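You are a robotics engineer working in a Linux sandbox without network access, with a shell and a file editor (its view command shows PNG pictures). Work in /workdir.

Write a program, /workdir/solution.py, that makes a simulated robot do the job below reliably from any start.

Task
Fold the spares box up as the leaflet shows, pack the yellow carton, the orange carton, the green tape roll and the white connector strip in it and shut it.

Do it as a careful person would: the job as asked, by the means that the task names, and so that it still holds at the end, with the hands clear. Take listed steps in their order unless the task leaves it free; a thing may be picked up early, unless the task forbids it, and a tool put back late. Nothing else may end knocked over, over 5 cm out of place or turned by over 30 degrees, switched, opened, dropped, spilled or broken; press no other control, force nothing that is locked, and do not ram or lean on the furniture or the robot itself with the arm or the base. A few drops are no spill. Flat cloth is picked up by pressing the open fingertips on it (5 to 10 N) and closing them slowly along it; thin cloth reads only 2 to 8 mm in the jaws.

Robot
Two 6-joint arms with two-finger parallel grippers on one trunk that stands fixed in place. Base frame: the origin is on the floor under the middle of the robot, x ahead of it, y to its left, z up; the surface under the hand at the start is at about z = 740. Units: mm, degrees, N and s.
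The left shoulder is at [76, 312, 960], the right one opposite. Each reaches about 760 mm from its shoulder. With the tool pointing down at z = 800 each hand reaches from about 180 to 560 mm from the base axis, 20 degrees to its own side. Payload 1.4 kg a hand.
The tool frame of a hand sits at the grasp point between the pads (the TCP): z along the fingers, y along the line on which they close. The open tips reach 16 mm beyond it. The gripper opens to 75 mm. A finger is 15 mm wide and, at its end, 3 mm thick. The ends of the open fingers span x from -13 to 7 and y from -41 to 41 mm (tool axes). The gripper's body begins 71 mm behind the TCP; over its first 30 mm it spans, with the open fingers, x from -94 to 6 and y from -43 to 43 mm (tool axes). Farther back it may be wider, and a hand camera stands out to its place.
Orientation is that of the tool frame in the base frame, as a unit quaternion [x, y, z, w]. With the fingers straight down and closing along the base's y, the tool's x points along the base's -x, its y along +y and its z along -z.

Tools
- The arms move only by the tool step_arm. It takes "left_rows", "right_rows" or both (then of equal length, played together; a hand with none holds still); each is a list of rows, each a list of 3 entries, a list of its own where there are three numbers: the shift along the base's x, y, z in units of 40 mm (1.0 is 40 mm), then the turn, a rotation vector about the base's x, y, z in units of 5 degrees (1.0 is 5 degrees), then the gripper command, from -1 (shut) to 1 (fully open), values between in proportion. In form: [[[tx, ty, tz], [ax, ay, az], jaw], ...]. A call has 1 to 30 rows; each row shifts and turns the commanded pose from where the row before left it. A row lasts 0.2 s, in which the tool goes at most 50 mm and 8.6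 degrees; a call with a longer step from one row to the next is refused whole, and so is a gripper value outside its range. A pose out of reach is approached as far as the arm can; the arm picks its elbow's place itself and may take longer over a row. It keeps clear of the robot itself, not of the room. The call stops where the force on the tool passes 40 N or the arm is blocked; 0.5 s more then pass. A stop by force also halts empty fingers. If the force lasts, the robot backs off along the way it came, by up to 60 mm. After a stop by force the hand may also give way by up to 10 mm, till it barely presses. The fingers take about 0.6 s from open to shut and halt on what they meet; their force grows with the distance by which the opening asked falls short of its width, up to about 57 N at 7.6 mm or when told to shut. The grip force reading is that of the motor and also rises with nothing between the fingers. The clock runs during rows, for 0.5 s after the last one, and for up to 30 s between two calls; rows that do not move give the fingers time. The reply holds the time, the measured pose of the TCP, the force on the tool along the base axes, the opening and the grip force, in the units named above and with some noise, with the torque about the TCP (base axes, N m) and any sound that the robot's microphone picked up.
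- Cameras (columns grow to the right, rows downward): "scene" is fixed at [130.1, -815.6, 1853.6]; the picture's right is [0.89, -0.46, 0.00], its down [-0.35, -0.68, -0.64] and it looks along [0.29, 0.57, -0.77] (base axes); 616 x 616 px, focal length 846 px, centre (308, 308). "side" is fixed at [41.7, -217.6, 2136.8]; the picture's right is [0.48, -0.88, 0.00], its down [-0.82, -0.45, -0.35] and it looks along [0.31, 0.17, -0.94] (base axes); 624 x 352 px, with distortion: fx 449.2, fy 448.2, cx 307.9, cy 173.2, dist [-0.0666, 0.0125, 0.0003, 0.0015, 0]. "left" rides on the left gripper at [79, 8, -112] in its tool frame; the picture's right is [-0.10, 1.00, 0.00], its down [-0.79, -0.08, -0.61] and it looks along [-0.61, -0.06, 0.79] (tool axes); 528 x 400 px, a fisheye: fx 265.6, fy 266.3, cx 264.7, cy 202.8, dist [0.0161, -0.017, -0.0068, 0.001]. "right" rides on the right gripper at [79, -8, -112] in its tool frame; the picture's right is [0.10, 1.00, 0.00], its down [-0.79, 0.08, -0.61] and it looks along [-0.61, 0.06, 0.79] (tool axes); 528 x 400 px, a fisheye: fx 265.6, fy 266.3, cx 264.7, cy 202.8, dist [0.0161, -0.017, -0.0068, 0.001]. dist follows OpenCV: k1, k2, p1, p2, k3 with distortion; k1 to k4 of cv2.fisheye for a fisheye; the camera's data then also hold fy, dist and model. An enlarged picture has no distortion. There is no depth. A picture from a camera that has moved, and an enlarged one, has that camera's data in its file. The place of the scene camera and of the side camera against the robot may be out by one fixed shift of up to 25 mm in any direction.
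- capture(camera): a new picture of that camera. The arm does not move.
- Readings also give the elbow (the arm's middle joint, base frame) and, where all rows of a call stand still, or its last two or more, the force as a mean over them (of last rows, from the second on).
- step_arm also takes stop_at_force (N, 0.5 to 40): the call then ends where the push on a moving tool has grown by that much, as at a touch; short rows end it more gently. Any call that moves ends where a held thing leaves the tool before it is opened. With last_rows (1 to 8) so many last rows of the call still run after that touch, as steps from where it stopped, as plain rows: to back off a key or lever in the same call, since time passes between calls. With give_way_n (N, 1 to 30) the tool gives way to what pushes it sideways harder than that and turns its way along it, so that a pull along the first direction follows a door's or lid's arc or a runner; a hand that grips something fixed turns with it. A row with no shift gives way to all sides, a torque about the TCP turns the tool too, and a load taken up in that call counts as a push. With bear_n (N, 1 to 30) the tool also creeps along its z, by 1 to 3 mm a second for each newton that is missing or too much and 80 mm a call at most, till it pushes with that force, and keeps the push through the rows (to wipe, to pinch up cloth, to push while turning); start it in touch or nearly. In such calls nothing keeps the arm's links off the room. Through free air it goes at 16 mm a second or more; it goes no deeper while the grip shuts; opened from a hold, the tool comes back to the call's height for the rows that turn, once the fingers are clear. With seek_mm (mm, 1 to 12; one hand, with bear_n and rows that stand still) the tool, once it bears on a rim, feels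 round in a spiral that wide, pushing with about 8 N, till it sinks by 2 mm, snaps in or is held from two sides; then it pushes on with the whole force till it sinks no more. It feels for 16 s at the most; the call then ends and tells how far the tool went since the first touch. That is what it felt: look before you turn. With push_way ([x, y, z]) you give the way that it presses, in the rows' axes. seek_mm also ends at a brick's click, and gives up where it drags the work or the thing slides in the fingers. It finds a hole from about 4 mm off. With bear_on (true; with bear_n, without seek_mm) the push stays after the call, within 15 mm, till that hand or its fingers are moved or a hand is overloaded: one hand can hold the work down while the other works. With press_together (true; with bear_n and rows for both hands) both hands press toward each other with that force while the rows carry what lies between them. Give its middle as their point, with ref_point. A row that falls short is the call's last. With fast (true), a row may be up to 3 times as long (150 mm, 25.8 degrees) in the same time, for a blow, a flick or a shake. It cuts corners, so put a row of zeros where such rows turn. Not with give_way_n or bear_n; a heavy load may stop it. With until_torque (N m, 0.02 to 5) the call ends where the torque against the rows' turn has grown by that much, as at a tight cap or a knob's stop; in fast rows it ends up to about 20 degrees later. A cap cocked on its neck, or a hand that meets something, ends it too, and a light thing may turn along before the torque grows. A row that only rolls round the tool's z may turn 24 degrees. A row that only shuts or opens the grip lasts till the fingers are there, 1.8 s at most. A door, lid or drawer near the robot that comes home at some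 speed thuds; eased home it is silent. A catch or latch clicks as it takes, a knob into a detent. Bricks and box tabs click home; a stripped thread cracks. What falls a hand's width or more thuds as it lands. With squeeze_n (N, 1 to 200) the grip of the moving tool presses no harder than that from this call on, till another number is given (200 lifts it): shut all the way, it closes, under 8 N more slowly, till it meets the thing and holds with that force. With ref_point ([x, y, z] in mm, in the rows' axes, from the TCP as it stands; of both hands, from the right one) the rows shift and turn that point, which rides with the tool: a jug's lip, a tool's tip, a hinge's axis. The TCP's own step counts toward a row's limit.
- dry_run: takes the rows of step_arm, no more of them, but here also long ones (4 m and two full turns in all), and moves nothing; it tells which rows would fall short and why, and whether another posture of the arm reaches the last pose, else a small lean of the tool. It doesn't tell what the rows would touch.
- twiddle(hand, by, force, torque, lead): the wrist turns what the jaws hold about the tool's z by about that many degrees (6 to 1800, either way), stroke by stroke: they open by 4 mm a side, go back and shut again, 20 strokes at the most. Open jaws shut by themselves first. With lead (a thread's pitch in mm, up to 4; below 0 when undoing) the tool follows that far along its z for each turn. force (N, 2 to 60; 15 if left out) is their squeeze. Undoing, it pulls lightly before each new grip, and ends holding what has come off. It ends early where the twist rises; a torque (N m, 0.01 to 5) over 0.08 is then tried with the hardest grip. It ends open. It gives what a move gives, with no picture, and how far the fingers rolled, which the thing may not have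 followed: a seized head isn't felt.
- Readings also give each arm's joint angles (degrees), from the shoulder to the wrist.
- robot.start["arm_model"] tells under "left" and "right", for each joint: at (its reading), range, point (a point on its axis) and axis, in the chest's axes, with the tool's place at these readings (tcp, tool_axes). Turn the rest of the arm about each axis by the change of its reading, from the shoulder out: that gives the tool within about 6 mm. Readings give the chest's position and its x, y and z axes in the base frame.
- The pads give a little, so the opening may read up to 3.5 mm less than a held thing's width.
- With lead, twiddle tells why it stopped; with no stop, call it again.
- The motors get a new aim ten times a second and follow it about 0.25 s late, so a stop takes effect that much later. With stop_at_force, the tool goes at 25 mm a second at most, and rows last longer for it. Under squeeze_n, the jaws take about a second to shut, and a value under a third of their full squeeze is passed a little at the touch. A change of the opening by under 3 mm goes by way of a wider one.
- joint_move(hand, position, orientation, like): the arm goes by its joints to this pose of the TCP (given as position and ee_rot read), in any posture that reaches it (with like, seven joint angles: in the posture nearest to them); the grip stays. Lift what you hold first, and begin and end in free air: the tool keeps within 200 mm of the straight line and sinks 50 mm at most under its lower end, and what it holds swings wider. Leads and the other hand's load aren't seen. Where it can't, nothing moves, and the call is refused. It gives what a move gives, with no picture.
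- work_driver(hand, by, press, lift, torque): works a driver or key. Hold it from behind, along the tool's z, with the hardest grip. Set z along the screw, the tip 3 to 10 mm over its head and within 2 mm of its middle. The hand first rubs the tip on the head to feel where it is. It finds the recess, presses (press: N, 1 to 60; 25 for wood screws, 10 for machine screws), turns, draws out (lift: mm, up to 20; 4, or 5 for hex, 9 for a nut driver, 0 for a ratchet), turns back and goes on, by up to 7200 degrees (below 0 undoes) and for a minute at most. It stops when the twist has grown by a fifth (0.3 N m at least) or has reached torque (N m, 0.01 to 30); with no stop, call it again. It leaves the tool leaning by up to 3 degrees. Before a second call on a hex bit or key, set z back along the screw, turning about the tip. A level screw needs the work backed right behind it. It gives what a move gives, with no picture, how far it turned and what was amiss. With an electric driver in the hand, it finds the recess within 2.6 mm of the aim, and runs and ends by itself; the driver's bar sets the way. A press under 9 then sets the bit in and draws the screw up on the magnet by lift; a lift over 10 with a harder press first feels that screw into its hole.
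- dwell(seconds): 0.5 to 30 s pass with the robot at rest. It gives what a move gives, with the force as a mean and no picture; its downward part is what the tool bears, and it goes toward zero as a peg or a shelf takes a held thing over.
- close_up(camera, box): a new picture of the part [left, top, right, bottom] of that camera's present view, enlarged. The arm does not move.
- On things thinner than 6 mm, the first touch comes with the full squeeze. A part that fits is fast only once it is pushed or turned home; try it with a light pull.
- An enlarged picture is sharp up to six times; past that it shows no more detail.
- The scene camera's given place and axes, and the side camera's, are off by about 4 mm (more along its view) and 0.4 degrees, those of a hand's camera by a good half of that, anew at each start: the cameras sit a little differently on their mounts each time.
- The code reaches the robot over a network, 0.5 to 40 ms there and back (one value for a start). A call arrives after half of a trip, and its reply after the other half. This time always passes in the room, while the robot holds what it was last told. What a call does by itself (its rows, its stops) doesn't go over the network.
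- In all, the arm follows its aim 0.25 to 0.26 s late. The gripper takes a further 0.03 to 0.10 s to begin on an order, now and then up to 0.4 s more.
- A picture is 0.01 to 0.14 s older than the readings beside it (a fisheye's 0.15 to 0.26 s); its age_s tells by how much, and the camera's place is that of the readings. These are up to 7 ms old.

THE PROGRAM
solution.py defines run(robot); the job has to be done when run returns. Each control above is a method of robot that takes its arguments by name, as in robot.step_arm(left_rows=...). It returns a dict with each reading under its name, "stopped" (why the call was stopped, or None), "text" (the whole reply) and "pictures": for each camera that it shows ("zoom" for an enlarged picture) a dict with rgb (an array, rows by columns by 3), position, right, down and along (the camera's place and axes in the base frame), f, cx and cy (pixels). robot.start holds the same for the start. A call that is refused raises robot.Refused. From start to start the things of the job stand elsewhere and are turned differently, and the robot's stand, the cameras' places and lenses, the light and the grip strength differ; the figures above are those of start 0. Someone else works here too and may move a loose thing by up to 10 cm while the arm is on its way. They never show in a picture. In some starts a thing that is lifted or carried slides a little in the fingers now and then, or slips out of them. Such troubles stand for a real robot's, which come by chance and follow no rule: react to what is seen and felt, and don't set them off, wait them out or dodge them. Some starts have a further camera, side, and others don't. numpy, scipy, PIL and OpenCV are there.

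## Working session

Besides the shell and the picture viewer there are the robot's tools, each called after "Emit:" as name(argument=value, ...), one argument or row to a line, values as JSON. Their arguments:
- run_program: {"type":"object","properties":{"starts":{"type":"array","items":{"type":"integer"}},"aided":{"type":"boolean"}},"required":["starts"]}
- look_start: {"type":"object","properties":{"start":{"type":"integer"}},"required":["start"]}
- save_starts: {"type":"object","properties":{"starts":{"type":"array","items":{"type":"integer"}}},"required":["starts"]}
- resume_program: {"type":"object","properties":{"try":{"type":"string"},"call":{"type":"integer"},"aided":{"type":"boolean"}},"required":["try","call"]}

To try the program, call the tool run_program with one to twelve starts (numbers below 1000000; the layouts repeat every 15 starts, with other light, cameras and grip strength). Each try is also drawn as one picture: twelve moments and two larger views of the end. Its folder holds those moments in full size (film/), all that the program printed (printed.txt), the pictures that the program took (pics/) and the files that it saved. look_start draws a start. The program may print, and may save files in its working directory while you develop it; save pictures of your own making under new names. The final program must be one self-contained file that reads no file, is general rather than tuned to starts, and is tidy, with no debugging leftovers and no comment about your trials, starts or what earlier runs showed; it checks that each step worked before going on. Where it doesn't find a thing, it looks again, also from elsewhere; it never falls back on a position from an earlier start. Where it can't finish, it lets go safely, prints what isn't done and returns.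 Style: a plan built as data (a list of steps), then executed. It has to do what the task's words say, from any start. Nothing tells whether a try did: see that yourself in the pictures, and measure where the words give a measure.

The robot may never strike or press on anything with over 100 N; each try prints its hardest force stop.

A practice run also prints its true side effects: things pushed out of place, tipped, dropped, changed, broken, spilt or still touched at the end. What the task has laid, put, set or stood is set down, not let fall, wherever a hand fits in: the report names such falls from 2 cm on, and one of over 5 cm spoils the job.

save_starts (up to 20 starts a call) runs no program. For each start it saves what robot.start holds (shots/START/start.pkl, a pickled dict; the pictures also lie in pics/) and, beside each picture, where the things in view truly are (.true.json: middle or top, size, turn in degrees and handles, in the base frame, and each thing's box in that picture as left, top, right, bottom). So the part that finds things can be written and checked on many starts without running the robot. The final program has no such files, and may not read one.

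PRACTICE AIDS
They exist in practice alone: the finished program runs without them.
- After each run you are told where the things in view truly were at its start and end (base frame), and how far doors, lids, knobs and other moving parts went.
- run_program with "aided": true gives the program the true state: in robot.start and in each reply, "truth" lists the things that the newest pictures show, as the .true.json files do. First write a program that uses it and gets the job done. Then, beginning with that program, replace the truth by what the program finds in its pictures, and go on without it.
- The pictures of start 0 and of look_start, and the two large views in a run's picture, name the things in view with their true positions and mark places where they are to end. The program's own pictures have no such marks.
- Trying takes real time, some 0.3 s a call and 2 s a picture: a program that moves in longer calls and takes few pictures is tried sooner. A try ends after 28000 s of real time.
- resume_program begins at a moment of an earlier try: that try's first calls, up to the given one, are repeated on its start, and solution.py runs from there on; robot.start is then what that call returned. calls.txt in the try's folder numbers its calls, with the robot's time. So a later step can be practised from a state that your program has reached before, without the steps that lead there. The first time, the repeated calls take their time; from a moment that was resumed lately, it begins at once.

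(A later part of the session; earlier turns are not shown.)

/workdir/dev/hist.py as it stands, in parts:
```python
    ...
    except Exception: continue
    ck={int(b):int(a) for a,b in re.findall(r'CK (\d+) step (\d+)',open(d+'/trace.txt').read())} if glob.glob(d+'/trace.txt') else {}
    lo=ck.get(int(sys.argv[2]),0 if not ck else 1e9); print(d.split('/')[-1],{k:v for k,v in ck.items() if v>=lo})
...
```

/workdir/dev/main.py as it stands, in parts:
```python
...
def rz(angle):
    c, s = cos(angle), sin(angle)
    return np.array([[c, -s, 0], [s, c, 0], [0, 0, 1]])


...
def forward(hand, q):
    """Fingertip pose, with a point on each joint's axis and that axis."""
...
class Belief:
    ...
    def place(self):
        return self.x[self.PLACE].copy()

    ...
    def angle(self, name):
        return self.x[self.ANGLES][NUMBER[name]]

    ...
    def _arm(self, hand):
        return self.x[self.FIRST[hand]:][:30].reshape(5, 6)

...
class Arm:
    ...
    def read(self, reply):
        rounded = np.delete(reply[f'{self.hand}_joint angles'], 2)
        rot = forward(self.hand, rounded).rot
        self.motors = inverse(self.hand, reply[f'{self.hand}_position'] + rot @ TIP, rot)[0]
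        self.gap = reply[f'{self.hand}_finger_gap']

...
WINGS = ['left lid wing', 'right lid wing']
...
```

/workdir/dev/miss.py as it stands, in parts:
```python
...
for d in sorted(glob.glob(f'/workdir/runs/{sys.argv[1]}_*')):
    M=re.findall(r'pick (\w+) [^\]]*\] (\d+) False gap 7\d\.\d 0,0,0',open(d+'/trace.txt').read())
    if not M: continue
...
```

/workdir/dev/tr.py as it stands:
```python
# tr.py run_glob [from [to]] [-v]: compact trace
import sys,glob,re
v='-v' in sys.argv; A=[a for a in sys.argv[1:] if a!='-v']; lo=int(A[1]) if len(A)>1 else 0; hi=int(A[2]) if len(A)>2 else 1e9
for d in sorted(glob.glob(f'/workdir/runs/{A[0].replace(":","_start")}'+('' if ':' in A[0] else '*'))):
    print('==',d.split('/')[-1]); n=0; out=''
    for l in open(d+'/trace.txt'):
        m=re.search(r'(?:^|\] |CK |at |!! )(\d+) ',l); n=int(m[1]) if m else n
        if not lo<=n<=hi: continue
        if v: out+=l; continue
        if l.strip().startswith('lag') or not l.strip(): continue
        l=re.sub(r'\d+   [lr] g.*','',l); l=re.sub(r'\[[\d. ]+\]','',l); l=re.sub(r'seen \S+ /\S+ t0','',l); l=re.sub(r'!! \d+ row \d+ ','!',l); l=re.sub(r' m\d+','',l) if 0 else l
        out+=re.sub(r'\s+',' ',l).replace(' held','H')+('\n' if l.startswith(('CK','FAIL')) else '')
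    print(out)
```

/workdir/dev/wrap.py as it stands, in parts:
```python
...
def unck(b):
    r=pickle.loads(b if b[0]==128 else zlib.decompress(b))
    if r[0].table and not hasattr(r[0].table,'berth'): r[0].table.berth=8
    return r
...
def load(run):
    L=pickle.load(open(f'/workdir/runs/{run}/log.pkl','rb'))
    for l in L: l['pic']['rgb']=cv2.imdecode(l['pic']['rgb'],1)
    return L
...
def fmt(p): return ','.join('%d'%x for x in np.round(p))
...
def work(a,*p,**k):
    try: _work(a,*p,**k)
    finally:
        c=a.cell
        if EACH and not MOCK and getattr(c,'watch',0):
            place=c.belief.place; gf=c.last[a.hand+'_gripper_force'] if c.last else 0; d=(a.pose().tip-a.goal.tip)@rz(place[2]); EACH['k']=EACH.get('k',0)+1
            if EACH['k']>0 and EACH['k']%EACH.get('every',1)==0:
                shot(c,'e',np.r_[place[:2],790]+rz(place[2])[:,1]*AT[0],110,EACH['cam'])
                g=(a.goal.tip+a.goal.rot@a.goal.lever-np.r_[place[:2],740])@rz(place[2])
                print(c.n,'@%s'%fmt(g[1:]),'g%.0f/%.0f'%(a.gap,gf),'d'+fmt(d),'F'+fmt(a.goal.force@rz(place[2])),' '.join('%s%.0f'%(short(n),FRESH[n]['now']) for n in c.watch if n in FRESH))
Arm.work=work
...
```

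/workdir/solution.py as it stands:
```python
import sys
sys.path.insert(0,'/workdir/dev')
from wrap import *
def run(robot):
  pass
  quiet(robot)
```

```bash
cd /workdir/dev && export OMP_NUM_THREADS=1 OPENBLAS_NUM_THREADS=1; cp main.py /workdir/solution.py; python3 - <<'EOF'
from wrap import *
import glob
for r in sorted(glob.glob('../runs/142_*')):
    CKS=pickle.load(open(r+'/ck.pkl','rb'))
    T=open(r+'/trace.txt').read(); st={int(s):int(n) for n,s in re.findall(r'CK (\d+) step (\d+)',T)}
    o=[]
    for k in (7,9,11):
        c,tr=unck(CKS[st[k]]); o.append(' '.join('%.0f/%.0f'%(c.belief.angle(w),tr[w]['now']) for w in WINGS))
    seg=T[T.index('step 6'):T.index('step 7')]
    print(r[8:],' | '.join(o),' ',' '.join(x[0][0]+x[1] for x in re.findall(r't\d+ ([lr]lw)=(-?\d+)',seg)), '|', [x[:34] for x in re.findall(r'!! (\d+ [^\[]*)\[?',T) if 'click' not in x and len(x)>6])
EOF
```

```text
142_start255 104/103 91/92 | 107/103 91/92 | 107/103 92/92   r33 l17 l30 l80 l103 r64 r91 | ['355 row 11 (left): force 40 N  \n  ', '566 row 9 (left): the held thing l']
142_start257 103/102 91/92 | 104/102 92/92 | 103/102 92/92   l0 l11 l19 l37 l65 l82 l104 r30 r58 r91 | ['319 row 4 (right): the held thing ', '553 row 6 (left): force 40 N  \n   ', '772 row 6 (left): the held thing l']
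142_start260 90/89 91/92 | 89/89 91/92 | 89/90 92/92   l12 l45 l67 l88 l89 r1 r36 r63 r91 | ['361 row 5 (right): force 40 N  \n  ', '538 row 6 (left): force 40 N  \n542']
142_start264 94/94 90/92 | 94/94 91/92 | 94/92 91/92   l12 l49 l94 r32 r63 r86 r90 | []
142_start265 90/89 93/92 | 89/89 92/92 | 89/90 92/92   l1 l1 l1 l0 l0 l12 l46 l88 l89 r29 r28 r62 r93 | ['111 row 10 (right): force 40 N  \n ', '344 row 4 (right): the held thing ']
142_start266 95/93 95/96 | 93/93 95/95 | 93/94 95/95   l8 l27 l68 l94 r6 r40 r62 r95 | ['38 row 8 (right): the held thing l', '133 row 6 (right): force 40 N  \n  ']
142_start267 97/96 92/92 | 96/96 91/92 | 96/96 91/92   l13 l48 l80 l80 l84 l87 l96 r30 r57 r92 | ['50 row 7 (right): force 40 N  \n   ', '312 row 4 (right): the held thing ', '352 row 4 (left): force 40 N  \n   ', '536 row 5 (left): force 40 N  \n   ']
142_start268 99/99 89/89 | 98/98 88/89 | 98/99 88/89   l30 l80 l99 r21 r67 r89 | ['86 row 3 (right): force 40 N  \n100']
142_start269 92/92 91/92 | 91/92 91/92 | 92/92 91/92   l8 l20 l44 l67 l93 r29 r55 r91 | ['320 row 4 (right): the held thing ', '395 row 5 (right): force 40 N  \n39']
142_start271 91/91 92/92 | 91/91 91/92 | 91/90 91/92   r28 r57 r91 l20 l38 l66 l91 | ['331 row 2 (right): the held thing ', '451 row 6 (right): force 40 N  \n  ']
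142_start273 93/92 91/90 | 93/92 89/90 | 92/92 90/90   l16 l42 l89 l92 r22 r67 r91 | ['311 row 5 (left): the held thing l']
142_start277 94/93 92/92 | 94/93 92/92 | 94/93 92/92   l11 l23 l66 l94 r30 r58 r92 | ['35 row 8 (right): the arm was bloc', '151 row 5 (right): force 40 N  \n15', '298 row 8 (right): the held thing ', '538 row 6 (left): force 40 N  \n542']
```

```bash
cd /workdir && cat src/10_base.py src/50_motion.py
```

```text
"""Fold the spares box, pack the four spares in it and shut it.

Lengths are in mm, angles in degrees, forces in N, all in the robot's base frame
unless a docstring says otherwise.
"""
import contextlib
import copy
import functools
import itertools
import math
import re
from collections import Counter, namedtuple

import cv2
import numpy as np
from scipy import ndimage, optimize
from scipy.spatial.distance import cdist


class Failed(Exception):
    """A step cannot be carried out from the present state."""


# ---------------------------------------------------------------- geometry

TABLE = 740.0
UP = np.array([0.0, 0.0, 1.0])
DOWN = np.diag([-1.0, 1.0, -1.0])
RAD = math.pi / 180


def sin(angle):
    return math.sin(angle * RAD)


def cos(angle):
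    return math.cos(angle * RAD)


def atan(y, x):
    return math.atan2(y, x) / RAD


def wrap(angle):
    return (angle + 180) % 360 - 180


def rx(angle):
    c, s = cos(angle), sin(angle)
    return np.array([[1, 0, 0], [0, c, -s], [0, s, c]])


def ry(angle):
    c, s = cos(angle), sin(angle)
    return np.array([[c, 0, s], [0, 1, 0], [-s, 0, c]])


def rz(angle):
    c, s = cos(angle), sin(angle)
    return np.array([[c, -s, 0], [s, c, 0], [0, 0, 1]])


def turn(vector):
    """Rotation matrix of a rotation vector."""
    return cv2.Rodrigues(np.asarray(vector, float) * RAD)[0]


def rotvec(matrix):
    """Rotation vector of a rotation matrix."""
    return cv2.Rodrigues(matrix)[0].ravel() / RAD


def length(vector):
    return float(np.linalg.norm(vector))


def at_place(points, place):
    """Points turned about the upright and shifted by a place: (x, y, angle)."""
    return points @ rz(place[2]).T + (place[0], place[1], 0)


# ---------------------------------------------------------------- moving the arms

# A true fingertip pose with the jaws' gap, the force to press with, and the point at which
# that force acts, from the middle of the fingertips in the tool's axes.
Pose = namedtuple('Pose', 'tip rot gap force lever', defaults=(np.zeros(3), np.zeros(3)))
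Row = namedtuple('Row', 'entries aim change gap number')
AIM_LOW, AIM_HIGH = JOINT_LOW + (0.5, 0.5, 16, 0.5, 0.5, 0.5), JOINT_HIGH - 0.5
LEAST_JAW_STEP = 3.05
FULL = {'squeeze_n': 200}


def between(first, second, part):
    rot = turn(rotvec(second.rot @ first.rot.T) * part) @ first.rot
    return Pose(*(a + (b - a) * part for a, b in zip(first, second)))._replace(rot=rot)


def placed(pose, place):
    """A pose of the box frame in the base frame."""
    rot = rz(place[2])
    return Pose(rot @ pose.tip + (place[0], place[1], TABLE), rot @ pose.rot, pose.gap,
                rot @ pose.force, pose.lever)


def drawn_back(pose, distance):
    """The pose moved back along the fingers."""
    return pose._replace(tip=pose.tip - distance * pose.rot[:, 2])


def pose_balls(hand, pose):
    return arm_balls(hand, inverse(hand, pose.tip, pose.rot)[0], pose.gap)


def bearing(hand, point):
    """Direction in which a point lies from the arm's first joint."""
    return atan(point[1] - 300 * SIDE[hand], point[0] - 60)


def raised(hand, pose, height):
    """The pose at least so high over the table, leaning out as far as the arm needs."""
    tip = np.array([*pose.tip[:2], max(pose.tip[2], TABLE + height)])
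    axis = rz(bearing(hand, tip))[:, 1]
    for lean in sorted(range(-60, 41, 4), key=abs):
        rot = turn(axis * lean) @ pose.rot
        q, margin = inverse(hand, tip, rot)
        if margin > 5 and shelf_clearance(arm_balls(hand, q, pose.gap)) > 8:
            return Pose(tip, rot, pose.gap)
    raise Failed(f'the {hand} hand cannot rise over {tip.round()}')


class Arm:
    """Drives one soft arm along true poses, making up for its errors and its friction."""

    def __init__(self, cell, hand, reply):
        self.cell, self.hand = cell, hand
        self.way = np.zeros(6)
        self.read(reply)
        self.restart(self.gap)

    def read(self, reply):
        rounded = np.delete(reply[f'{self.hand}_joint angles'], 2)
        rot = forward(self.hand, rounded).rot
        self.motors = inverse(self.hand, reply[f'{self.hand}_position'] + rot @ TIP, rot)[0]
        self.gap = reply[f'{self.hand}_finger_gap']

    def restart(self, gap):
        """After a stop the robot aims at the pose that it has got to."""
        self.aim, self.last_turn = self.motors.copy(), self.motors.copy()
        self.trim, self.asked_gap = np.zeros(6), gap
        self.goal = self.pose()._replace(gap=gap)

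    def resume(self):
        """A stop of the other hand ends this hand's push too, so take it up again."""
        goal = self.goal
        self.restart(self.asked_gap)
        if goal.force.any():
            self.move(goal)

    def joints(self):
        chain = forward(self.hand, self.motors)
        return self.motors + self.cell.belief.joint_error(self.hand, chain, self.way)

    def pose(self):
        return Pose(*forward(self.hand, self.joints())[:2], self.gap)

    def balls(self):
        return arm_balls(self.hand, self.joints(), self.gap)

    def _aim_for(self, pose):
        """Motor aim that brings the hand to the pose, coming from the pose before."""
        q, margin = inverse(self.hand, pose.tip, pose.rot)
        if margin < -1:
            raise Failed(f'{pose.tip.round()} is out of the {self.hand} hand\'s reach')
        chain, error = forward(self.hand, q), self.cell.belief.joint_error
        step = q - error(self.hand, chain, 0) - self.last_turn
        step[abs(step) < 0.12] = 0
        self.trim *= np.exp(-abs(step) / 3) * (step * self.way >= 0)
        self.way = np.where(step != 0, np.sign(step), self.way)
        self.last_turn += step
        load = joint_torques(chain, pose.tip + pose.rot @ pose.lever, pose.force)
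        return (q - error(self.hand, chain, self.way) + self.way * JOINT_FRICTION + self.trim
                + load / JOINT_STIFFNESS)

    def _rows(self, aims, first=0):
        """Rows that lead through (motor aim, gap) pairs from the first on, each with where it leaves the arm."""
        before, asked = self.aim, self.asked_gap
        for number, (aim, gap) in enumerate(aims[first:] + aims[first:][-1:], first):
            aim = np.clip(aim, AIM_LOW, AIM_HIGH)
            if abs(gap - asked) > LEAST_JAW_STEP or gap in (0, JAW_OPEN):
                asked = gap
            start, end = forward(self.hand, before), forward(self.hand, aim)
            count = 1 + int(max(length(end.tip - start.tip) / 44,
                                length(rotvec(end.rot @ start.rot.T)) / 8))
            for q in np.linspace(before, aim, count + 1)[1:]:
                end = forward(self.hand, q)
                shift = end.tip - start.tip - (end.rot - start.rot) @ TIP
                entries = [(shift / 40).tolist(), (rotvec(end.rot @ start.rot.T) / 5).tolist(),
                           float(np.clip(2 * asked / JAW_OPEN - 1, -1, 1))]
                yield Row(entries, q, (aim - before) / count, asked, min(number, len(aims) - 1))
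                start = end
            before = aim

    def _play(self, aims, options):
        """Send (motor aim, gap) pairs to the robot. Gives how many were done before any stop."""
        rows = list(self._rows(aims))
        while rows:
            sent = [row.entries for row in rows[:30]]
            reply = self.cell.call('step_arm', **{f'{self.hand}_rows': sent}, **options)
            short = re.search(r'as the arm can: row (\d+).*short by ([\d.]+) mm and ([\d.]+)', reply['text'])
            cut = re.search(r'row (\d+)', reply['stopped'] or '') or short
            count = min(int(cut[1]), len(sent)) if cut else len(sent)
            (shift, spin, _), self.aim, change, self.asked_gap, done = rows[count - 1]
            rows = rows[count:]
            if reply['stopped']:
                self.restart(self.asked_gap)
                self.cell.arms[OTHER[self.hand]].resume()
                return done
            if short:
                missed, asked = float(short[2]) + 3 * float(short[3]), 40 * length(shift) + 15 * length(spin)
                self.aim = self.aim - change * missed / max(missed, asked, 1)
                rows = list(self._rows(aims, done + 1))
        return len(aims)

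    def _steps(self, poses, speed, spin):
        """The way from the present goal through the poses, one pose for each row."""
        steps = []
        for start, pose in zip((self.goal, *poses), poses):
            seconds = max(length(pose.tip - start.tip) / speed,
                          length(rotvec(pose.rot @ start.rot.T)) / spin,
                          length(pose.force - start.force) / 25)
            count = max(1, math.ceil(seconds / 0.2 - 1e-6))
            steps += [between(start, pose, i / count) for i in range(1, count)] + [pose]
        return steps

    def move(self, *poses, speed=120, spin=30, jolts=0, **options):
        """Go through the poses on straight lines, going on after so many stops at most.

        The robot takes a wrist that bends far within one call for a blocked arm, so the load
        is raised over several calls. Gives False if the robot stopped short of the last pose.
        """
        while poses and jolts >= 0:
            poses = self._steps(poses, speed, spin)
            bends = [np.cross(pose.force, pose.rot[:, 2]) for pose in (self.goal, *poses)]
            count = next((i for i in range(1, len(poses)) if length(bends[i + 1] - bends[0]) > 5),
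                         len(poses))
            aims = [(self._aim_for(pose), pose.gap) for pose in poses[:count]]
            self.goal = poses[count - 1]
            done = self._play(aims, options)
            jolts -= done < count
            poses = poses[done:]
        return not poses

    def work(self, *poses, **options):
        """Move in touch with something, where a short jolt may stop the robot."""
        if not self.move(*poses, jolts=5, **options):
            raise Failed(f'the {self.hand} hand met too much force')

    def shortfall(self):
        """The force that would bring the point that presses onto its goal."""
        chain = forward(self.hand, self.joints())
        point, goal = (p.tip + p.rot @ self.goal.lever for p in (chain, self.goal))
        levers = np.cross(chain.axes, point - chain.points)
        return np.linalg.solve(levers.T / JOINT_STIFFNESS @ levers * RAD / 1000, goal - point)

    def drive(self, *poses, most, **options):
        """Go through the poses one by one, adding the force that it takes to keep to them."""
        added = self.goal.force - poses[0].force
        for pose in poses:
            self.work(pose._replace(force=pose.force + added), **options)
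            added = added + 0.7 * self.shortfall()
            added *= min(1, most / (length(added) + 1e-9))

    def settle(self, tolerance=1.2):
        """Creep onto the goal in free air."""
        for _ in range(3):
            if length(self.pose().tip - self.goal.tip) < tolerance:
                return
            miss = inverse(self.hand, self.goal.tip, self.goal.rot)[0] - self.joints()
            miss[abs(miss) < (0.08, 0.08, 0.1, 0.15, 0.2, 0.5)] = 0
            aim, way = self.aim, self.way
            self._aim_for(self.goal)
            self.way = np.where(miss != 0, np.sign(miss), way)
            self.trim = np.zeros(6)
            plain = self._aim_for(self.goal)
            self.trim = np.where(self.way == way, aim + miss - plain, -0.15 * self.way * JOINT_FRICTION)
            self._play([(plain + self.trim, self.goal.gap)] * 2, {})

    def route(self, pose, height):
        """Poses that lead over everything on the table to the given one."""
        ends = [raised(self.hand, end, height) for end in (self.goal, pose)]
        root = np.array([60, 300 * SIDE[self.hand], TABLE + height + 150])
        need = min(5, *(self.cell.room_for(self.hand, end) - 3 for end in ends))
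        for detour in ([], [end._replace(tip=0.7 * end.tip + 0.3 * root) for end in ends], [self.rest_pose()]):
            with contextlib.suppress(Failed):
                stops = [raised(self.hand, stop, height) for stop in (ends[0], *detour, ends[1])]
                joints = [inverse(self.hand, stop.tip, stop.rot)[0] for stop in stops]
                path = [raised(self.hand, Pose(*forward(self.hand, q)[:2], pose.gap), height)
                        for first, second in zip(joints, joints[1:])
                        for q in np.linspace(first, second, 2 + int(abs(second - first).max() / 6))[1:]]
                if all(self.cell.room_for(self.hand, step) >= need for step in path):
                    return [ends[0], *path, pose]
        raise Failed(f'no clear way for the {self.hand} hand')

    def travel(self, pose, height=0):
        path = self.route(pose, max(height, self.cell.safe_height()))
        if not self.move(*path, speed=200, spin=38):
            raise Failed(f'the {self.hand} hand was stopped on its way')
        true_aim = self.motors + self.way * JOINT_FRICTION
        if abs(true_aim - self.aim).max() > 2:
            self.aim = true_aim
            self.move(pose)

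    def visit(self, pose, height, on_the_way=0):
        """Go to a pose at that height to look from there. False if there is no room or no way."""
        try:
            pose = raised(self.hand, pose, height)
            self.route(pose, max(on_the_way, self.cell.safe_height()))
        except Failed:
            return False
        if roomy := self.cell.room_for(self.hand, pose) > 5:
            self.travel(pose, on_the_way)
        return roomy

    def rest_pose(self):
        return Pose(np.array([265.0, 430 * SIDE[self.hand], 955]), DOWN, self.goal.gap)

    def park(self):
        if length(self.goal.tip - self.rest_pose().tip) > 5:
            self.travel(self.rest_pose())

    def withdraw(self):
        """End any push, open the jaws a little and back away."""
        loose = self.pose()._replace(gap=min(self.gap + 20, JAW_OPEN))
        with contextlib.suppress(Failed):
            self.move(loose, loose, drawn_back(loose, 50), speed=60, jolts=3, **FULL)
        self.park()
```

```bash
cd /workdir/dev && python3 - <<'EOF'
import glob,re
for r in sorted(glob.glob('../runs/142_*')):
    T=open(r+'/trace.txt').read()
    for m in re.finditer(r'!! (\d+) row (\d+) \((\w+)\): (force 40 N|the arm was blocked|the held thing left)(.*)',T):
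        pre=re.findall(r'\[[lr] [^\]]*\]|-> \w+|\d+ seen|CK \d+ step \d+',T[:m.start()])[-1]
        print(r[17:],m[1],'row',m[2],m[3],m[4][:12],'after',pre,m[5][-42:] if 'N' in m[4] else '','>>',T[m.end():m.end()+40].replace('\n',' '))
EOF
```

```text
255 355 row 11 left force 40 N after [l llw m147]    >>        lag l -1,5,3,-6,-1,-1 mm -8,17,-4
255 566 row 9 left the held thi after [l pick green t150 l34 s0]  >>  566 True gap 22.5 0,0,0 / 638,50,120 z7
257 319 row 4 right the held thi after [r fw m0 held]  >>  330   r g32/2N(-2,0,0)F-1,-1,-5 fw88 wt
257 553 row 6 left force 40 N after [l lf m337]    >>        lag l 0,2,1,-3,-1,-2 mm -10,4,-12
257 772 row 6 left the held thi after [l bw m27]  >>        lag r 1,-4,-2,4,5,3 mm 7,-7,28 q 
260 361 row 5 right force 40 N after [r llw m305]    >>        lag r 0,3,-1,-2,1,2 mm -2,1,-14 q
260 538 row 6 left force 40 N after [l lf m324]    >>  542   l g2/56N(0,1,2) lf40 | g2/56N(2,-
265 111 row 10 right force 40 N after [r ls m120]    >>        lag r 0,4,3,-2,2,-1 mm -29,-8,-22
265 116 row 3 right force 40 N after [r ls m120]    >>        lag r 0,5,1,-7,4,1 mm 3,-11,-34 q
265 344 row 4 right the held thi after [r fw m0 held]  >>  355   r g32/2N(0,0,2)F0,-1,-2 fw87 wt88
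266 38 row 8 right the held thi after [r rs m163]  >>        lag r 0,8,5,4,3,-2 mm -79,33,-94 
266 133 row 6 right force 40 N after [r ls m356]    >>        lag r 1,2,2,-3,1,3 mm -13,-2,-9 q
267 50 row 7 right force 40 N after [r ls m369]    >>        lag r 0,2,-1,-3,1,2 mm 4,5,-8 q 5
267 312 row 4 right the held thi after [r fw m0 held]  >>  323   r g32/1N(-2,2,0)F-1,0,-3 fw87 wt8
267 352 row 4 left force 40 N after [l llw m303]    >>        lag l 0,2,1,-3,1,1 mm -1,6,-8 q 5
267 536 row 5 left force 40 N after [l lf m337]    >>        lag l 0,2,-1,-3,-1,-2 mm 4,-1,-5 
268 86 row 3 right force 40 N after [r ls m167]    >>  100   r g51/3N(1,3,-3) ls2 | g49/15N(5,
269 320 row 4 right the held thi after [r fw m0 held]  >>  331   r g34/1N(-1,2,2)F0,-1,0 fw87 wt89
269 395 row 5 right force 40 N after [r llw m354]    >>  399   r g2/60N(0,-5,-2) llw48 | g2/60N(
271 331 row 2 right the held thi after [r fw m0 held]  >>     !! 336  ['heard: click, click'] 345 
271 451 row 6 right force 40 N after [r llw m358]    >>        lag r 0,2,1,-3,-2,2 mm -8,-1,-17 
273 311 row 5 left the held thi after [l fw m0 held]  >>  322   l g32/2N(-3,4,2)F-1,0,-3 fw88 wt8
277 35 row 8 right the arm was  after [r rs m163]  >>        lag r 0,6,3,15,1,-4 mm -98,0,-104
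277 151 row 5 right force 40 N after [r ls m366]    >>  155   r g2/51N(2,3,6) ls36 | g2/51N(7,2
277 298 row 8 right the held thi after [r fw m60 held]  >>        lag r 0,1,0,-2,3,0 mm -7,-8,-14 q
277 538 row 6 left force 40 N after [l lf m324]    >>  542   l g2/27N(2,1,1) lf39 | g2/27N(5,-
```

```bash
cd /workdir && cat src/30_blank.py src/45_table.py; cd dev; cat lint.py | head -30; python3 lint.py
```

```text
# ---------------------------------------------------------------- the blank
# Box frame: the origin lies on the table under the middle of the base, u runs across the
# box, v from the front wall to the lid. A place is (x, y, direction of u).

CARD = 2.8
Panel = namedtuple('Panel', 'parent crease outward outline')


def _mirrored(outline):
    return [(-u, v) for u, v in reversed(outline)]


def _build_panels():
    panels = {}
    for name, parent, crease, outward, half in (
            ('base', None, 0, 1, [(86.5, -81.5), (86.5, 81.5)]),
            ('front wall', 'base', -81.5, -1, [(87.2, -130), (87.2, -81.5)]),
            ('wall top', 'front wall', -130, -1, [(83.7, -137), (83.7, -130)]),
            ('inner wall', 'wall top', -137, -1,
             [(29.8, -182.3), (32.5, -185.3), (62, -185.3), (64.8, -182.3), (80.3, -182.3),
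              (83.5, -137)]),
            ('back wall', 'base', 81.5, 1, [(86.5, 81.5), (86.5, 129.7)]),
            ('lid', 'back wall', 129.7, 1, [(82.7, 129.7), (82.7, 283)]),
            ('lid flap', 'lid', 283, 1, [(77, 283), (66, 322)])):
        panels[name] = Panel(parent, (0, crease), (0, outward), np.array(half + _mirrored(half)))
    for side, s in (('right ', 1), ('left ', -1)):
        for name, parent, (u, v), (du, dv), outline in (
                ('side', 'base', (86.5, 0), (1, 0),
                 [(86.5, -78.5), (134.5, -78.5), (134.5, 78.5), (86.5, 78.5)]),
                ('front ear', side + 'side', (111, -78.3), (0, -1),
                 [(89.3, -78.3), (89.3, -138), (122.3, -138), (132.2, -118.5), (132.2, -78.3)]),
                ('back ear', side + 'side', (111, 78.3), (0, 1),
                 [(89.7, 78.3), (132.6, 78.3), (132.6, 114.5), (122.5, 133.5), (89.7, 133.5)]),
                ('lid wing', 'lid', (81.5, 215), (1, 0),
                 [(81.5, 136), (90, 138), (96.5, 142.5), (102.5, 149), (111, 161), (122, 180),
                  (122, 262), (81.5, 276)])):
            panels[side + name] = Panel(parent, (s * u, v), (s * du, dv),
                                        np.array(outline if s > 0 else _mirrored(outline)))
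    return panels


def _half_planes(outline):
    """Rows (a, b, c) with a u + b v + c <= 0 inside the outline's hull."""
    hull = cv2.convexHull(outline.astype('f4'))[:, 0].astype(float)
    step = np.roll(hull, -1, 0) - hull
    normal = step[:, ::-1] * (1, -1) / np.linalg.norm(step, axis=1)[:, None]
    return np.c_[normal, -(normal * hull).sum(1)]


def _edge_points(spacing=5):
    """Points round the panels: panel number, u, v, direction, and the crease's number if on one."""
    slot = [(29.3, -77.5), (29.3, -73), (65.5, -73), (65.5, -77.5)]
    outlines = [panel.outline.astype('f4') for panel in PANELS.values()]
    rows = []
    for number, outline in [*enumerate(outlines), (0, np.array(slot)), (0, np.array(_mirrored(slot)))]:
        for start, end in zip(outline, np.roll(outline, -1, 0)):
            way, count = (end - start) / length(end - start), int(length(end - start) / spacing)
            for i in range(count):
                point = start + (end - start) * (i + 0.5) / count
                beside = (point[0] + way[1] / 2, point[1] - way[0] / 2)
                crease = max((max(number, k) for k, other in enumerate(outlines)
                              if k != number and cv2.pointPolygonTest(other, beside, False) >= 0), default=0)
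                if not crease or i % 2 == (number == crease):
                    rows.append([number, *point, *way, crease])
    return np.array(rows)


def _hangs_on(name, ancestor):
    return name is not None and (name == ancestor or _hangs_on(PANELS[name].parent, ancestor))


PANELS = _build_panels()
NUMBER = {name: number for number, name in enumerate(PANELS)}
CARRIED = np.array([[_hangs_on(name, by) for by in PANELS] for name in PANELS])
BOUNDS = [_half_planes(panel.outline) for panel in PANELS.values()]
RIMS = [np.linspace(panel.outline, np.roll(panel.outline, -1, 0), 6, axis=1).reshape(-1, 2)
        for panel in PANELS.values()]
EDGES = _edge_points()
EDGE_PANEL, EDGE_CREASE = EDGES[:, [0, 5]].astype(int).T


def crease_axis(panel):
    return np.array([panel.outward[1], -panel.outward[0], 0.0])


def panel_frames(place, angles, lift=(0, 0, 0)):
    """For each panel the rotation and shift that take its flat (u, v, 0) into the room."""
    rots = [turn([lift[1], lift[2], 0]) @ rz(place[2])]
    shifts = [np.array([place[0], place[1], TABLE + CARD / 2 + lift[0]])]
    for panel, angle in list(zip(PANELS.values(), angles))[1:]:
        rot, shift = rots[NUMBER[panel.parent]], shifts[NUMBER[panel.parent]]
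        fold = turn(crease_axis(panel) * angle)
        crease = np.array([*panel.crease, 0.0])
        rots.append(rot @ fold)
        shifts.append(shift + rot @ (crease - fold @ crease))
    return np.array(rots), np.array(shifts)


def cast_rays(frames, eye, points, owner):
    """For each point whether another panel hides it, and whether one lies behind it."""
    hidden = np.zeros(len(points), bool)
    backed = np.zeros(len(points), bool)
    for number, (rot, shift, bounds) in enumerate(zip(*frames, BOUNDS)):
        start, rays = (eye - shift) @ rot, (points - eye) @ rot
        part = -start[2] / (rays[:, 2] + 1e-9)
        hits = start[:2] + rays[:, :2] * part[:, None]
        met = ((hits @ bounds[:, :2].T + bounds[:, 2]).max(1) < 1) & (owner != number)
        hidden |= met & (part > 0) & (part < 0.995)
        backed |= met & (part >= 0.995)
    return hidden, backed


def panel_clearance(frames, balls):
    """Least distance of the balls from each panel."""
    local = np.einsum('pbi,pij->pbj', balls[:, :3] - frames[1][:, None], frames[0])
    beside = np.array([(points[:, :2] @ bounds[:, :2].T + bounds[:, 2]).max(1)
                       for points, bounds in zip(local, BOUNDS)])
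    return (np.hypot(np.maximum(beside, 0), local[:, :, 2]) - balls[:, 3]).min(1) - CARD / 2


def rim_points(frames):
    return [rim @ rot[:, :2].T + shift for rim, rot, shift in zip(RIMS, *frames)]



# ---------------------------------------------------------------- the table and the spares

SURVEY_HEIGHT = 200  # the hands pass freely over the near part of the table at this height
CELL = 5
GRID = np.stack(np.meshgrid(np.arange(150, 901, CELL), np.arange(-750, 651, CELL), TABLE,
                            indexing='ij'), -1)[:, :, 0]

# The colour tests take the tones of a View; glare makes a colour lighter and paler.
Spare = namedtuple('Spare', 'size round coloured')
SPARES = {
    'yellow carton': Spare((52, 34, 19), False, lambda warm, blue, light:
                           (abs(warm - 0.33) < 0.19) & (blue - 0.5 * light.clip(0) < -0.5)),
    'orange carton': Spare((58, 30, 18), False, lambda warm, blue, light:
                           (abs(warm + 0.55 * light.clip(-0.1) - 0.92) < 0.26) & (blue < 0.5 * light)
                           & (3 * warm + blue > 0.9) & ((warm > 0.55) | (blue > -0.06))),
    'green tape roll': Spare((47, 47, 19), True, lambda warm, blue, light:
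                             (warm < 0.05) & (blue < -0.05) & (warm + blue - 0.3 * light.clip(0) < -0.27)),
    'white connector strip': Spare((60, 20, 17), False, lambda warm, blue, light:
                                   (abs(warm - 0.21) < 0.1) & (abs(blue - 0.08) < 0.12) & (light > -0.45))}


def spare_rim(name, place, inset=0):
    """Points round the foot of a spare that lies at the place."""
    spare, angles = SPARES[name], np.arange(16) * np.pi / 8
    rim = np.c_[np.cos(angles), np.sin(angles), 0 * angles]
    if not spare.round:
        rim /= abs(rim).max(1)[:, None]
    return at_place(rim * (np.divide(spare.size, 2) - inset), place) + TABLE * UP


def spare_balls(name, place):
    radius = SPARES[name].size[2] / 2
    return np.c_[spare_rim(name, place, radius) + radius * UP, [radius] * 16]


def _overlap(view, blob, name, place):
    """How well the outline of a blob agrees with that of a spare at the place, from 0 to 1."""
    rim = spare_rim(name, place)
    hull = cv2.convexHull(view.project(np.vstack([rim, rim + SPARES[name].size[2] * UP])).astype('f4'))
    common = cv2.intersectConvexConvex(hull, blob)[0]
    return common / (cv2.contourArea(hull) + cv2.contourArea(blob) - common)


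def _patches(view, name):
    """Outlines of the spare's colour, and of whatever lies on the mat and has much of that colour."""
    small = np.ones((3, 3), 'u1')
    coloured = SPARES[name].coloured(view.warm, view.blue, view.light) & (view.clear > 0)
    mask, with_shade = (cv2.morphologyEx((coloured & (view.light > least)).astype('u1'), cv2.MORPH_OPEN, small)
                        for least in (-1, -2))
    parts, _ = ndimage.label(ndimage.binary_erosion(~view.mat, small))
    share = np.bincount(parts.ravel(), mask.ravel()) / np.bincount(parts.ravel()).clip(1)
    closed, with_shade = (cv2.morphologyEx(image, cv2.MORPH_CLOSE, small, iterations=2) for image in (mask, with_shade))
    for image in (mask, closed, ndimage.binary_propagation(mask, mask=with_shade), (share > 0.2)[parts]):
        yield from cv2.findContours(image.astype('u1'), cv2.RETR_EXTERNAL, cv2.CHAIN_APPROX_SIMPLE)[0]


def find_spare(view, name):
    """Each place at which the picture shows the spare, after how well it is seen there."""
    spare = SPARES[name]
    cells = view.project(GRID + spare.size[2] / 2 * UP)
    for contour in _patches(view, name):
        hull = cv2.convexHull(contour)
        if cv2.contourArea(hull) < 120:
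            continue
        filled = cv2.fillPoly(np.zeros(view.mat.shape, 'u1'), [hull], 1)
        covered = GRID[view.sample(filled, cells) > 0.5, :2].astype('f4')
        if (not 0.5 < len(covered) * CELL ** 2 / spare.size[0] / spare.size[1] < 3
                or filled[2:-2, 2:-2].sum() < filled.sum()):
            continue
        round_it = cv2.dilate(filled, np.ones((13, 13), 'u1')) > cv2.dilate(filled, np.ones((5, 5), 'u1'))
        ground = (view.mat | view.card)[round_it].mean()
        if ground < 0.3 or view.clear[round_it].mean() < 0.85:
            continue
        middle, sides, angle = cv2.minAreaRect(covered)
        blob = cv2.convexHull((hull + [(-0.5, 0), (0.5, 0), (0, -0.5), (0, 0.5)]).reshape(-1, 2).astype('f4'))
        start = np.array([*middle, angle + 90 * (sides[1] > sides[0])])
        fit = optimize.minimize(lambda place: -_overlap(view, blob, name, place), start, method='Nelder-Mead',
                                options={'initial_simplex': start + np.eye(4, 3) * (4, 4, 15),
                                         'xatol': 0.2, 'fatol': 0.002})
        if -fit.fun > 0.7:
            yield (-fit.fun - 0.7) * math.sqrt(cv2.contourArea(blob)) * min(1, ground / 0.3 - 1), fit.x


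class Table:
    """Where the table ends, and what stands on it apart from the things of the job."""

    LAYER = 10

    def __init__(self, views, rims):
        mats = [ndimage.binary_opening(view.mat, iterations=2).astype('f4') for view in views]
        free = np.array([sum(view.sample(mat, view.project(GRID + height * UP)) for view, mat in zip(views, mats))
                         > 0.5 for height in range(0, 301, self.LAYER)])
        own = np.zeros(GRID.shape[:2], 'u1')
        for rim in rims:
            cv2.fillPoly(own, [self._cells(rim)[:, ::-1].copy()], 1)
        parts, _ = ndimage.label(ndimage.binary_opening(free[0], iterations=2) | ndimage.binary_dilation(own))
        mat = free[0] & np.isin(parts, parts[own > 0])
        top = cv2.fillPoly(np.zeros_like(own), [cv2.convexHull(cv2.findNonZero(mat.astype('u1')))], 1)
        self.depth = CELL * (ndimage.distance_transform_edt(top) - ndimage.distance_transform_edt(1 - top) - 2)
        unknown = (self.depth >= 15) & ~ndimage.binary_dilation(own, iterations=3)
        free[0] = ~ndimage.binary_opening(unknown & ~free[0])
        free[SURVEY_HEIGHT // self.LAYER - 1] |= GRID[:, :, 0] < 520
        free = np.logical_or.accumulate(free)
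        free[:4] &= ~(unknown & self._small_things(views, own))
        self.room = ndimage.distance_transform_edt(free, (self.LAYER, CELL, CELL)).clip(0, 255).astype('u1')
        self.berth = 8  # how far to keep from all that

    @staticmethod
    def _small_things(views, own):
        """Small islands in the smooth mat, since shiny things take on its colour."""
        covered, disc = True, cv2.getStructuringElement(cv2.MORPH_ELLIPSE, (21, 21))
        for view in views:
            smooth = cv2.morphologyEx(view.light, cv2.MORPH_GRADIENT, np.ones((3, 3), 'u1')) < 0.17
            bare = cv2.morphologyEx(cv2.medianBlur((view.mat & smooth).astype('u1'), 3), cv2.MORPH_OPEN, disc)
            covered &= view.sample(bare, view.project(GRID + 8 * UP)) < 0.5
        parts, _ = ndimage.label(ndimage.binary_opening(covered))
        return (np.bincount(parts.ravel())[parts] < 100) & ~np.isin(parts, parts[own > 0])

    @staticmethod
    def _cells(points):
        cells = np.rint((points[:, :2] - GRID[0, 0, :2]) / CELL).astype('i4')
        return np.clip(cells, 0, np.array(GRID.shape[:2], 'i4') - 1)

    def margin(self, points):
        """How far the points are inside the table's edge at least."""
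        return self.depth[tuple(self._cells(points).T)].min(initial=999)

    def clearance(self, balls):
        layers = np.clip(np.rint((balls[:, 2] - TABLE) / self.LAYER).astype(int), 0, len(self.room) - 1)
        return (self.room[(layers, *self._cells(balls).T)] - balls[:, 3]).min() - self.berth
import ast,re,collections
S=open('main.py').read(); T=ast.parse(S)
names=collections.Counter(re.findall(r'[A-Za-z_]\w*',S))
for n in ast.walk(T):
    if isinstance(n,(ast.FunctionDef,ast.ClassDef)) and names[n.name]<2 and n.name not in('run','__init__'): print('unused',n.name)
    if isinstance(n,(ast.Import,ast.ImportFrom)):
        for a in n.names:
            if names[a.asname or a.name]<2: print('unused import',a.name)
    if isinstance(n,ast.Attribute) and isinstance(n.ctx,ast.Store) and names[n.attr]<2: print('unused attr',n.attr)
for n in T.body:
    if isinstance(n,ast.Assign):
        for t in ast.walk(n.targets[0]):
            if isinstance(t,ast.Name) and names[t.id]<2: print('unused const',t.id)
for f in ast.walk(T):
    if isinstance(f,ast.FunctionDef):
        st={n.id for n in ast.walk(f) if isinstance(n,ast.Name) and isinstance(n.ctx,ast.Store)}|{a.arg for a in f.args.args}; ld={n.id for n in ast.walk(f) if isinstance(n,ast.Name) and isinstance(n.ctx,ast.Load)}
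        if st-ld-{'_','self'}: print(f.name,st-ld-{'_','self'})
print([l.strip() for l in S.split('\n') if re.search(r'print\(|open\(|truth|pickle|imwrite',l)])
remoteness {'_angle'}
['"""Move to the best of many random guesses, so that the fit starts near the truth."""', "print(f'Stopped because {reason}. Not done:', '; '.join(left.task for left in PLAN[number:]))", "print('The box is folded, packed and shut.')"]
```

```bash
cd /workdir/dev && python3 tr.py 142:255 550 660 -v | cut -c1-260; python3 tr.py 142:265 355 480 -v | cut -c1-220 | head -14
```

```text
== 142_start255
[l pick green t150 l34 s0]    !! 566 row 9 (left): the held thing left the tool 
566 True gap 22.5 0,0,0 / 638,50,120 z749 t0 -> box -35,-25,120 574 386,-216,130 / 638,50,120 z749 t0 LOST
[l pick green t180 l34 s0] 595 True gap 46.6 0,0,0 / 624,49,120 z807 t1 -> box -34,-24,90 603 385,-216,100 / 389,-222,43 z752 t0 
CK 609 step 10
[r slide 394,-126,17 m16] 616   r g44/0N(-5,3,-3) | g2/57N(-3,3,-2) | g44/0N(0,5,1)
   NOFIT 618 [ 31.5 192.1]
618 seen 397,-130,16 /398,-130,15 t0 l=0/? [149.5 249.3]
[l bw m52] 643   l g2/57N(-2,0,-1) l-0 lf60 | g2/57N(-3,0,-3) bw0 l-0 lf60 | g2/57N(0,5,2)F0,1,5 l5 lf60 | g2/57N(-1,2,7)F0,0,2 l18 lf60 | g30/0N(-2,0,-3) l12 lf60 | g34/0N(-4,3,-3) l11 lf60
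646 seen 390,-126,14 /392,-126,14 t0 bw=21/19 l=9/11 lf=59/60 [273.7 329.1]
CK 646 step 11

== 142_start265
355   r g32/2N(0,0,2)F0,-1,-2 fw87 wt88 iw48 lfe89 rfe89 ls89 | g37/1N(-3,1,-5) fw90 wt97 iw56 lfe90 rfe90 ls90 | g15/34N(-4,-6,1) fw90 wt69 iw111 lfe90 rfe90 ls90 | g9/8N(-3,0,-1) fw90 wt80 iw100 lfe90 rfe90 ls90 | g10/
357 seen 450,-260,2 /448,-261,1 t0 fw=91/89 wt=89/94 iw=102/85 lfe=89/90 rfe=89/90 ls=89/? rs=90/? [177. 211.]
CK 357 step 6
[r llw m76] 376   r g43/0N(2,4,3) llw-0 | g29/3N(0,5,2) llw0 | g29/0N(4,5,-1) llw0 | g28/0N(4,6,-2) llw0 | g28/0N(5,6,-3) llw0 | g28/0N(6,6,-3) llw0 | g55/0N(9,4,4) llw0
378 seen 452,-259,2 /450,-262,0 t0 llw=1/0 [114.3 139.9]
[r llw m80] 393   r g44/0N(-3,3,2) llw-0 | g29/0N(-4,4,1) llw0 | g29/0N(0,4,-2) llw0 | g29/0N(1,5,-2) llw0 | g28/0N(1,5,-3) llw0 | g28/0N(2,5,-4) llw0 | g55/0N(11,4,5) llw0
395 seen 454,-262,1 /453,-264,0 t0 llw=1/0 [110.  133.8]
[r llw m80] 409   r g44/0N(-2,4,3) llw-0 | g30/6N(-3,5,1) llw-0 | g32/0N(-1,6,-1) llw0 | g28/0N(1,6,-2) llw0 | g28/0N(2,6,-4) llw0 | g28/0N(3,6,-4) llw0 | g55/0N(9,2,3) llw0
411 seen 457,-263,0 /455,-266,-1 t0 llw=1/0 [111.1 135.6]
[r llw m81] 426   r g44/0N(-1,0,2) llw-0 | g30/4N(-3,2,1) llw0 | g28/0N(2,2,-2) llw0 | g28/0N(2,2,-3) llw0 | g28/0N(3,3,-4) llw0 | g28/0N(4,3,-4) llw0 | g54/0N(8,4,3) llw0
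428 seen 458,-264,-1 /456,-267,-2 t0 llw=0/0 [111.6 137.1]
[r llw m75] 443   r g44/0N(-3,2,2) llw-0 | g30/1N(-5,4,1) llw0 | g29/0N(-1,4,-2) llw0 | g29/0N(0,4,-2) llw0 | g29/0N(1,4,-3) llw0 | g29/0N(1,4,-4) llw0 | g55/0N(10,1,2) llw0
445 seen 460,-266,-1 /458,-269,-3 t0 llw=0/0 [112.2 136.5]
```

```bash
cd /workdir/dev && cat > lifts.py <<'EOF'
import glob,re,sys,collections
C=collections.defaultdict(list)
for r in sorted(sum([glob.glob(f'../runs/{a}_*') for a in sys.argv[1:]],[])):
    T=open(r+'/trace.txt').read(); T=re.sub(r' +(!!|lag|NOFIT).*\n','',T); last={}
    for m in re.finditer(r'\[([lr]) (\w+) m\d+\] (\d+) +[lr] (g.*)\n(?:\d+ seen.*? \2=(-?\d+))?',T):
        h,p,n,legs,res=m.groups(); L=legs.split('|')
        if len(L)==7:
            g=[int(re.search(r'g(\d+)',x)[1]) for x in L]; f=[int(re.search(r'/(\d+)N',x)[1]) for x in L]
            a0=last.get(p,0); res=int(res or -99)
            k=next((i for i in range(1,6) if f[i]<=4 or (i==1 and g[0]-g[1]>9)),0)
            if a0<5: C[h,p].append(('%d'%k if res<8 else '.',r[8:].replace('_start',':'),n,g[:3],res))
            last[p]=res
for k,v in sorted(C.items()):
    print(k,''.join(x[0] for x in v),[f'{x[1]}@{x[2]}' for x in v if x[0]!='.'][:14])
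EOF
python3 lifts.py 128 137 138 142
```

```text
('l', 'iw') ..... []
('l', 'lf') ...... []
('l', 'llw') ........ []
('l', 'rlw') ........ []
('r', 'iw') ................5............2...5...5.... ['137:245@263', '138:263@266', '142:260@223', '142:267@206']
('r', 'lf') ....................................... []
('r', 'llw') ....111...............3..1....1.1...11111....... ['128:230@354', '128:230@371', '128:230@388', '138:251@387', '138:254@338', '138:262@359', '142:257@358', '142:265@376', '142:265@393', '142:265@409', '142:265@426', '142:265@443']
('r', 'ls') ......4..11...1............1....1............3. ['128:233@124', '128:239@99', '128:239@119', '137:240@43', '138:256@117', '138:263@136', '142:277@124']
('r', 'rlw') ..........................4...5..... ['142:260@445', '142:266@472']
('r', 'rs') 3.4........5.4..............1............4...44.. ['128:225@124', '128:226@42', '128:235@40', '137:236@42', '138:253@42', '142:265@42', '142:269@42', '142:271@42']
```

```bash
cd /workdir/dev && for x in 128:230@354 128:230@371 128:230@388 138:254@338 138:262@359 142:257@358 142:265@376 142:265@393 142:265@443 142:265@460 128:239@99 128:239@119 137:240@43 138:256@117 138:263@136; do r=${x%@*}; n=${x#*@}; echo -n "$x "; grep -hE "(^|\] )$n +[lr] g" ../runs/${r/:/_start}/trace.txt | cut -c1-130; done; python3 - <<'EOF'
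from wrap import *
for run,ns in (('142_start265',(376,393,409,426,443,460)),('128_start230',(354,371,388,405)),('138_start254',(338,355))):
    L=pickle.load(open(f'../runs/{run}/log.pkl','rb'))
    for n in ns:
        l=[l for l in L if l['n']<n][-1]; B=pickle.loads([l for l in L if l['n']>n][0]['belief']); ch=forward('right',l['motors']); Bend=pickle.loads(L[-1]['belief'])
        print(run,n,fmt(l['motors']),'x axis in box',(ch.rot[:,0]@rz(B.place[2])).round(1),'tip',((ch.tip-np.r_[B.place[:2],740])@rz(B.place[2])).round(),'zero',B._arm('right')[0],Bend._arm('right')[0]-B._arm('right')[0])
EOF
```

```text
128:230@354 [r llw m76] 354   r g43/0N(-2,3,1) llw-0 | g30/5N(-3,6,1) llw-0 | g28/0N(1,6,-2) llw0 | g28/0N(2,6,-3) llw0 | g28/0N(3,6,-4) llw0 
128:230@371 [r llw m81] 371   r g44/0N(-3,4,2) llw-0 | g30/6N(-4,6,0) llw-0 | g28/0N(0,7,-3) llw0 | g28/0N(1,7,-3) llw0 | g28/0N(2,8,-4) llw0 
128:230@388 [r llw m86] 388   r g43/0N(-2,4,2) llw-0 | g30/5N(-3,7,0) llw-0 | g29/0N(1,7,-3) llw0 | g28/0N(2,7,-3) llw0 | g29/0N(3,8,-4) llw0 
138:254@338 [r llw m76] 338   r g43/0N(-4,1,2) llw-0 | g30/1N(-4,2,1) llw0 | g29/0N(-1,2,-2) llw0 | g29/0N(0,2,-3) llw0 | g29/0N(1,2,-3) llw0 
138:262@359 [r llw m76] 359   r g43/0N(-8,-1,2) llw-0 | g28/0N(-7,-1,2) llw0 | g28/0N(-4,-1,-1) llw0 | g28/0N(-2,-1,-2) llw0 | g28/0N(-1,-1,-3
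142:257@358 [r llw m76] 358   r g43/0N(9,16,5) llw-0 | g31/0N(6,19,3) llw-0 | g33/0N(8,18,-1) llw0 | g32/0N(9,19,-1) llw0 | g29/0N(11,19,-3) l
142:265@376 [r llw m76] 376   r g43/0N(2,4,3) llw-0 | g29/3N(0,5,2) llw0 | g29/0N(4,5,-1) llw0 | g28/0N(4,6,-2) llw0 | g28/0N(5,6,-3) llw0 | g
142:265@393 [r llw m80] 393   r g44/0N(-3,3,2) llw-0 | g29/0N(-4,4,1) llw0 | g29/0N(0,4,-2) llw0 | g29/0N(1,5,-2) llw0 | g28/0N(1,5,-3) llw0 |
142:265@443 [r llw m75] 443   r g44/0N(-3,2,2) llw-0 | g30/1N(-5,4,1) llw0 | g29/0N(-1,4,-2) llw0 | g29/0N(0,4,-2) llw0 | g29/0N(1,4,-3) llw0 
142:265@460 [r llw m75] 460   r g44/0N(2,0,0) llw1 | g38/14N(2,1,0) llw3 | g38/14N(6,1,-2) llw8 | g38/12N(6,1,-2) llw15 | g38/10N(7,2,-2) llw2
128:239@99 [r ls m115] 99   r g51/0N(-9,-2,1) ls-0 | g36/0N(-7,-3,-1) ls0 | g36/0N(-3,-3,-2) ls0 | g35/0N(-1,-3,-3) ls0 | g35/0N(0,-3,-4) ls0
128:239@119 [r ls m124] 119   r g52/0N(-7,0,1) ls-0 | g36/0N(-5,1,1) ls0 | g36/0N(-2,1,-2) ls0 | g36/0N(-1,1,-2) ls0 | g36/0N(0,2,-3) ls0 | g3
137:240@43 [r ls m96] 43   r g51/0N(-6,0,0) ls-0 | g36/0N(-5,-2,0) ls0 | g36/0N(-3,-2,-3) ls0 | g35/0N(-1,-2,-3) ls0 | g35/0N(1,-2,-4) ls0 | 
138:256@117 [r ls m120] 117   r g51/0N(-8,0,2) ls-0 | g36/0N(-5,1,1) ls0 | g36/0N(-1,1,-1) ls0 | g35/0N(1,1,-1) ls0 | g35/0N(2,1,-2) ls0 | g35
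138:263@136 [r ls m120] 136   r g50/0N(-10,0,1) ls-0 | g36/0N(-7,-1,0) ls0 | g36/0N(-4,0,-1) ls0 | g36/0N(-2,0,-2) ls0 | g36/0N(-1,0,-3) ls0 |
142_start265 376 44,39,102,35,92,-45 x axis in box [-0. -1. -0.] tip [-85. 195.  15.] zero [ 1.3 -0.2  0.1 -0.4  1.6 -2.3] [-0.  -0.1  0.2  0.   0.1 -0. ]
142_start265 393 42,41,99,38,91,-45 x axis in box [-0.1 -1.  -0. ] tip [-86. 189.  18.] zero [ 1.3 -0.2  0.1 -0.4  1.6 -2.3] [-0.  -0.1  0.2 -0.   0.1 -0. ]
142_start265 409 42,41,98,38,91,-45 x axis in box [-0.1 -1.  -0. ] tip [-88. 188.  16.] zero [ 1.3 -0.2  0.1 -0.4  1.6 -2.3] [-0.  -0.1  0.2 -0.   0.1 -0. ]
142_start265 426 41,42,96,39,91,-45 x axis in box [-0.1 -1.  -0. ] tip [-85. 189.  17.] zero [ 1.3 -0.3  0.1 -0.4  1.6 -2.3] [-0.  -0.1  0.2 -0.   0.1  0. ]
142_start265 443 41,43,95,40,91,-44 x axis in box [-0.1 -1.  -0. ] tip [-88. 190.  16.] zero [ 1.3 -0.3  0.1 -0.4  1.6 -2.3] [-0.  -0.1  0.2 -0.   0.1  0. ]
142_start265 460 41,43,95,40,91,-44 x axis in box [-0.1 -1.  -0. ] tip [-89. 189.  16.] zero [ 1.3 -0.3  0.1 -0.4  1.6 -2.3] [-0.  -0.1  0.2 -0.1  0.1  0. ]
128_start230 354 45,42,97,38,92,-41 x axis in box [-0. -1. -0.] tip [-93. 197.  15.] zero [-0.4 -0.   0.5 -0.1  1.  -2.1] [-0.2 -0.2  0.1  0.   0.1  0. ]
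128_start230 371 44,44,93,40,92,-42 x axis in box [-0. -1. -0.] tip [-93. 199.  15.] zero [-0.4 -0.1  0.5 -0.1  1.  -2.1] [-0.2 -0.2  0.1  0.   0.1  0. ]
128_start230 388 43,44,92,41,92,-41 x axis in box [-0. -1. -0.] tip [-94. 198.  21.] zero [-0.4 -0.1  0.5 -0.1  1.  -2.1] [-0.2 -0.1  0.   0.   0.1  0.1]
128_start230 405 42,46,89,42,92,-41 x axis in box [-0. -1. -0.] tip [-90. 202.  18.] zero [-0.4 -0.1  0.5 -0.1  1.  -2.1] [-0.2 -0.1  0.1 -0.   0.1  0.1]
138_start254 338 45,38,104,37,94,-50 x axis in box [-0. -1.  0.] tip [-95. 191.  16.] zero [-0.6 -0.1  0.  -0.3 -1.1 -1.1] [-0.1  0.1  0.1 -0.2  0.1 -0.1]
138_start254 355 45,39,103,35,94,-51 x axis in box [ 0. -1.  0.] tip [-87. 196.  16.] zero [-0.6 -0.1 -0.  -0.2 -1.1 -1.1] [-0.1  0.   0.2 -0.2  0.1 -0.1]
```

```bash
cd /workdir && cmp dev/main.py solution.py && cp solution.py /tmp/final_v1.py
```

```text
(no output)
```

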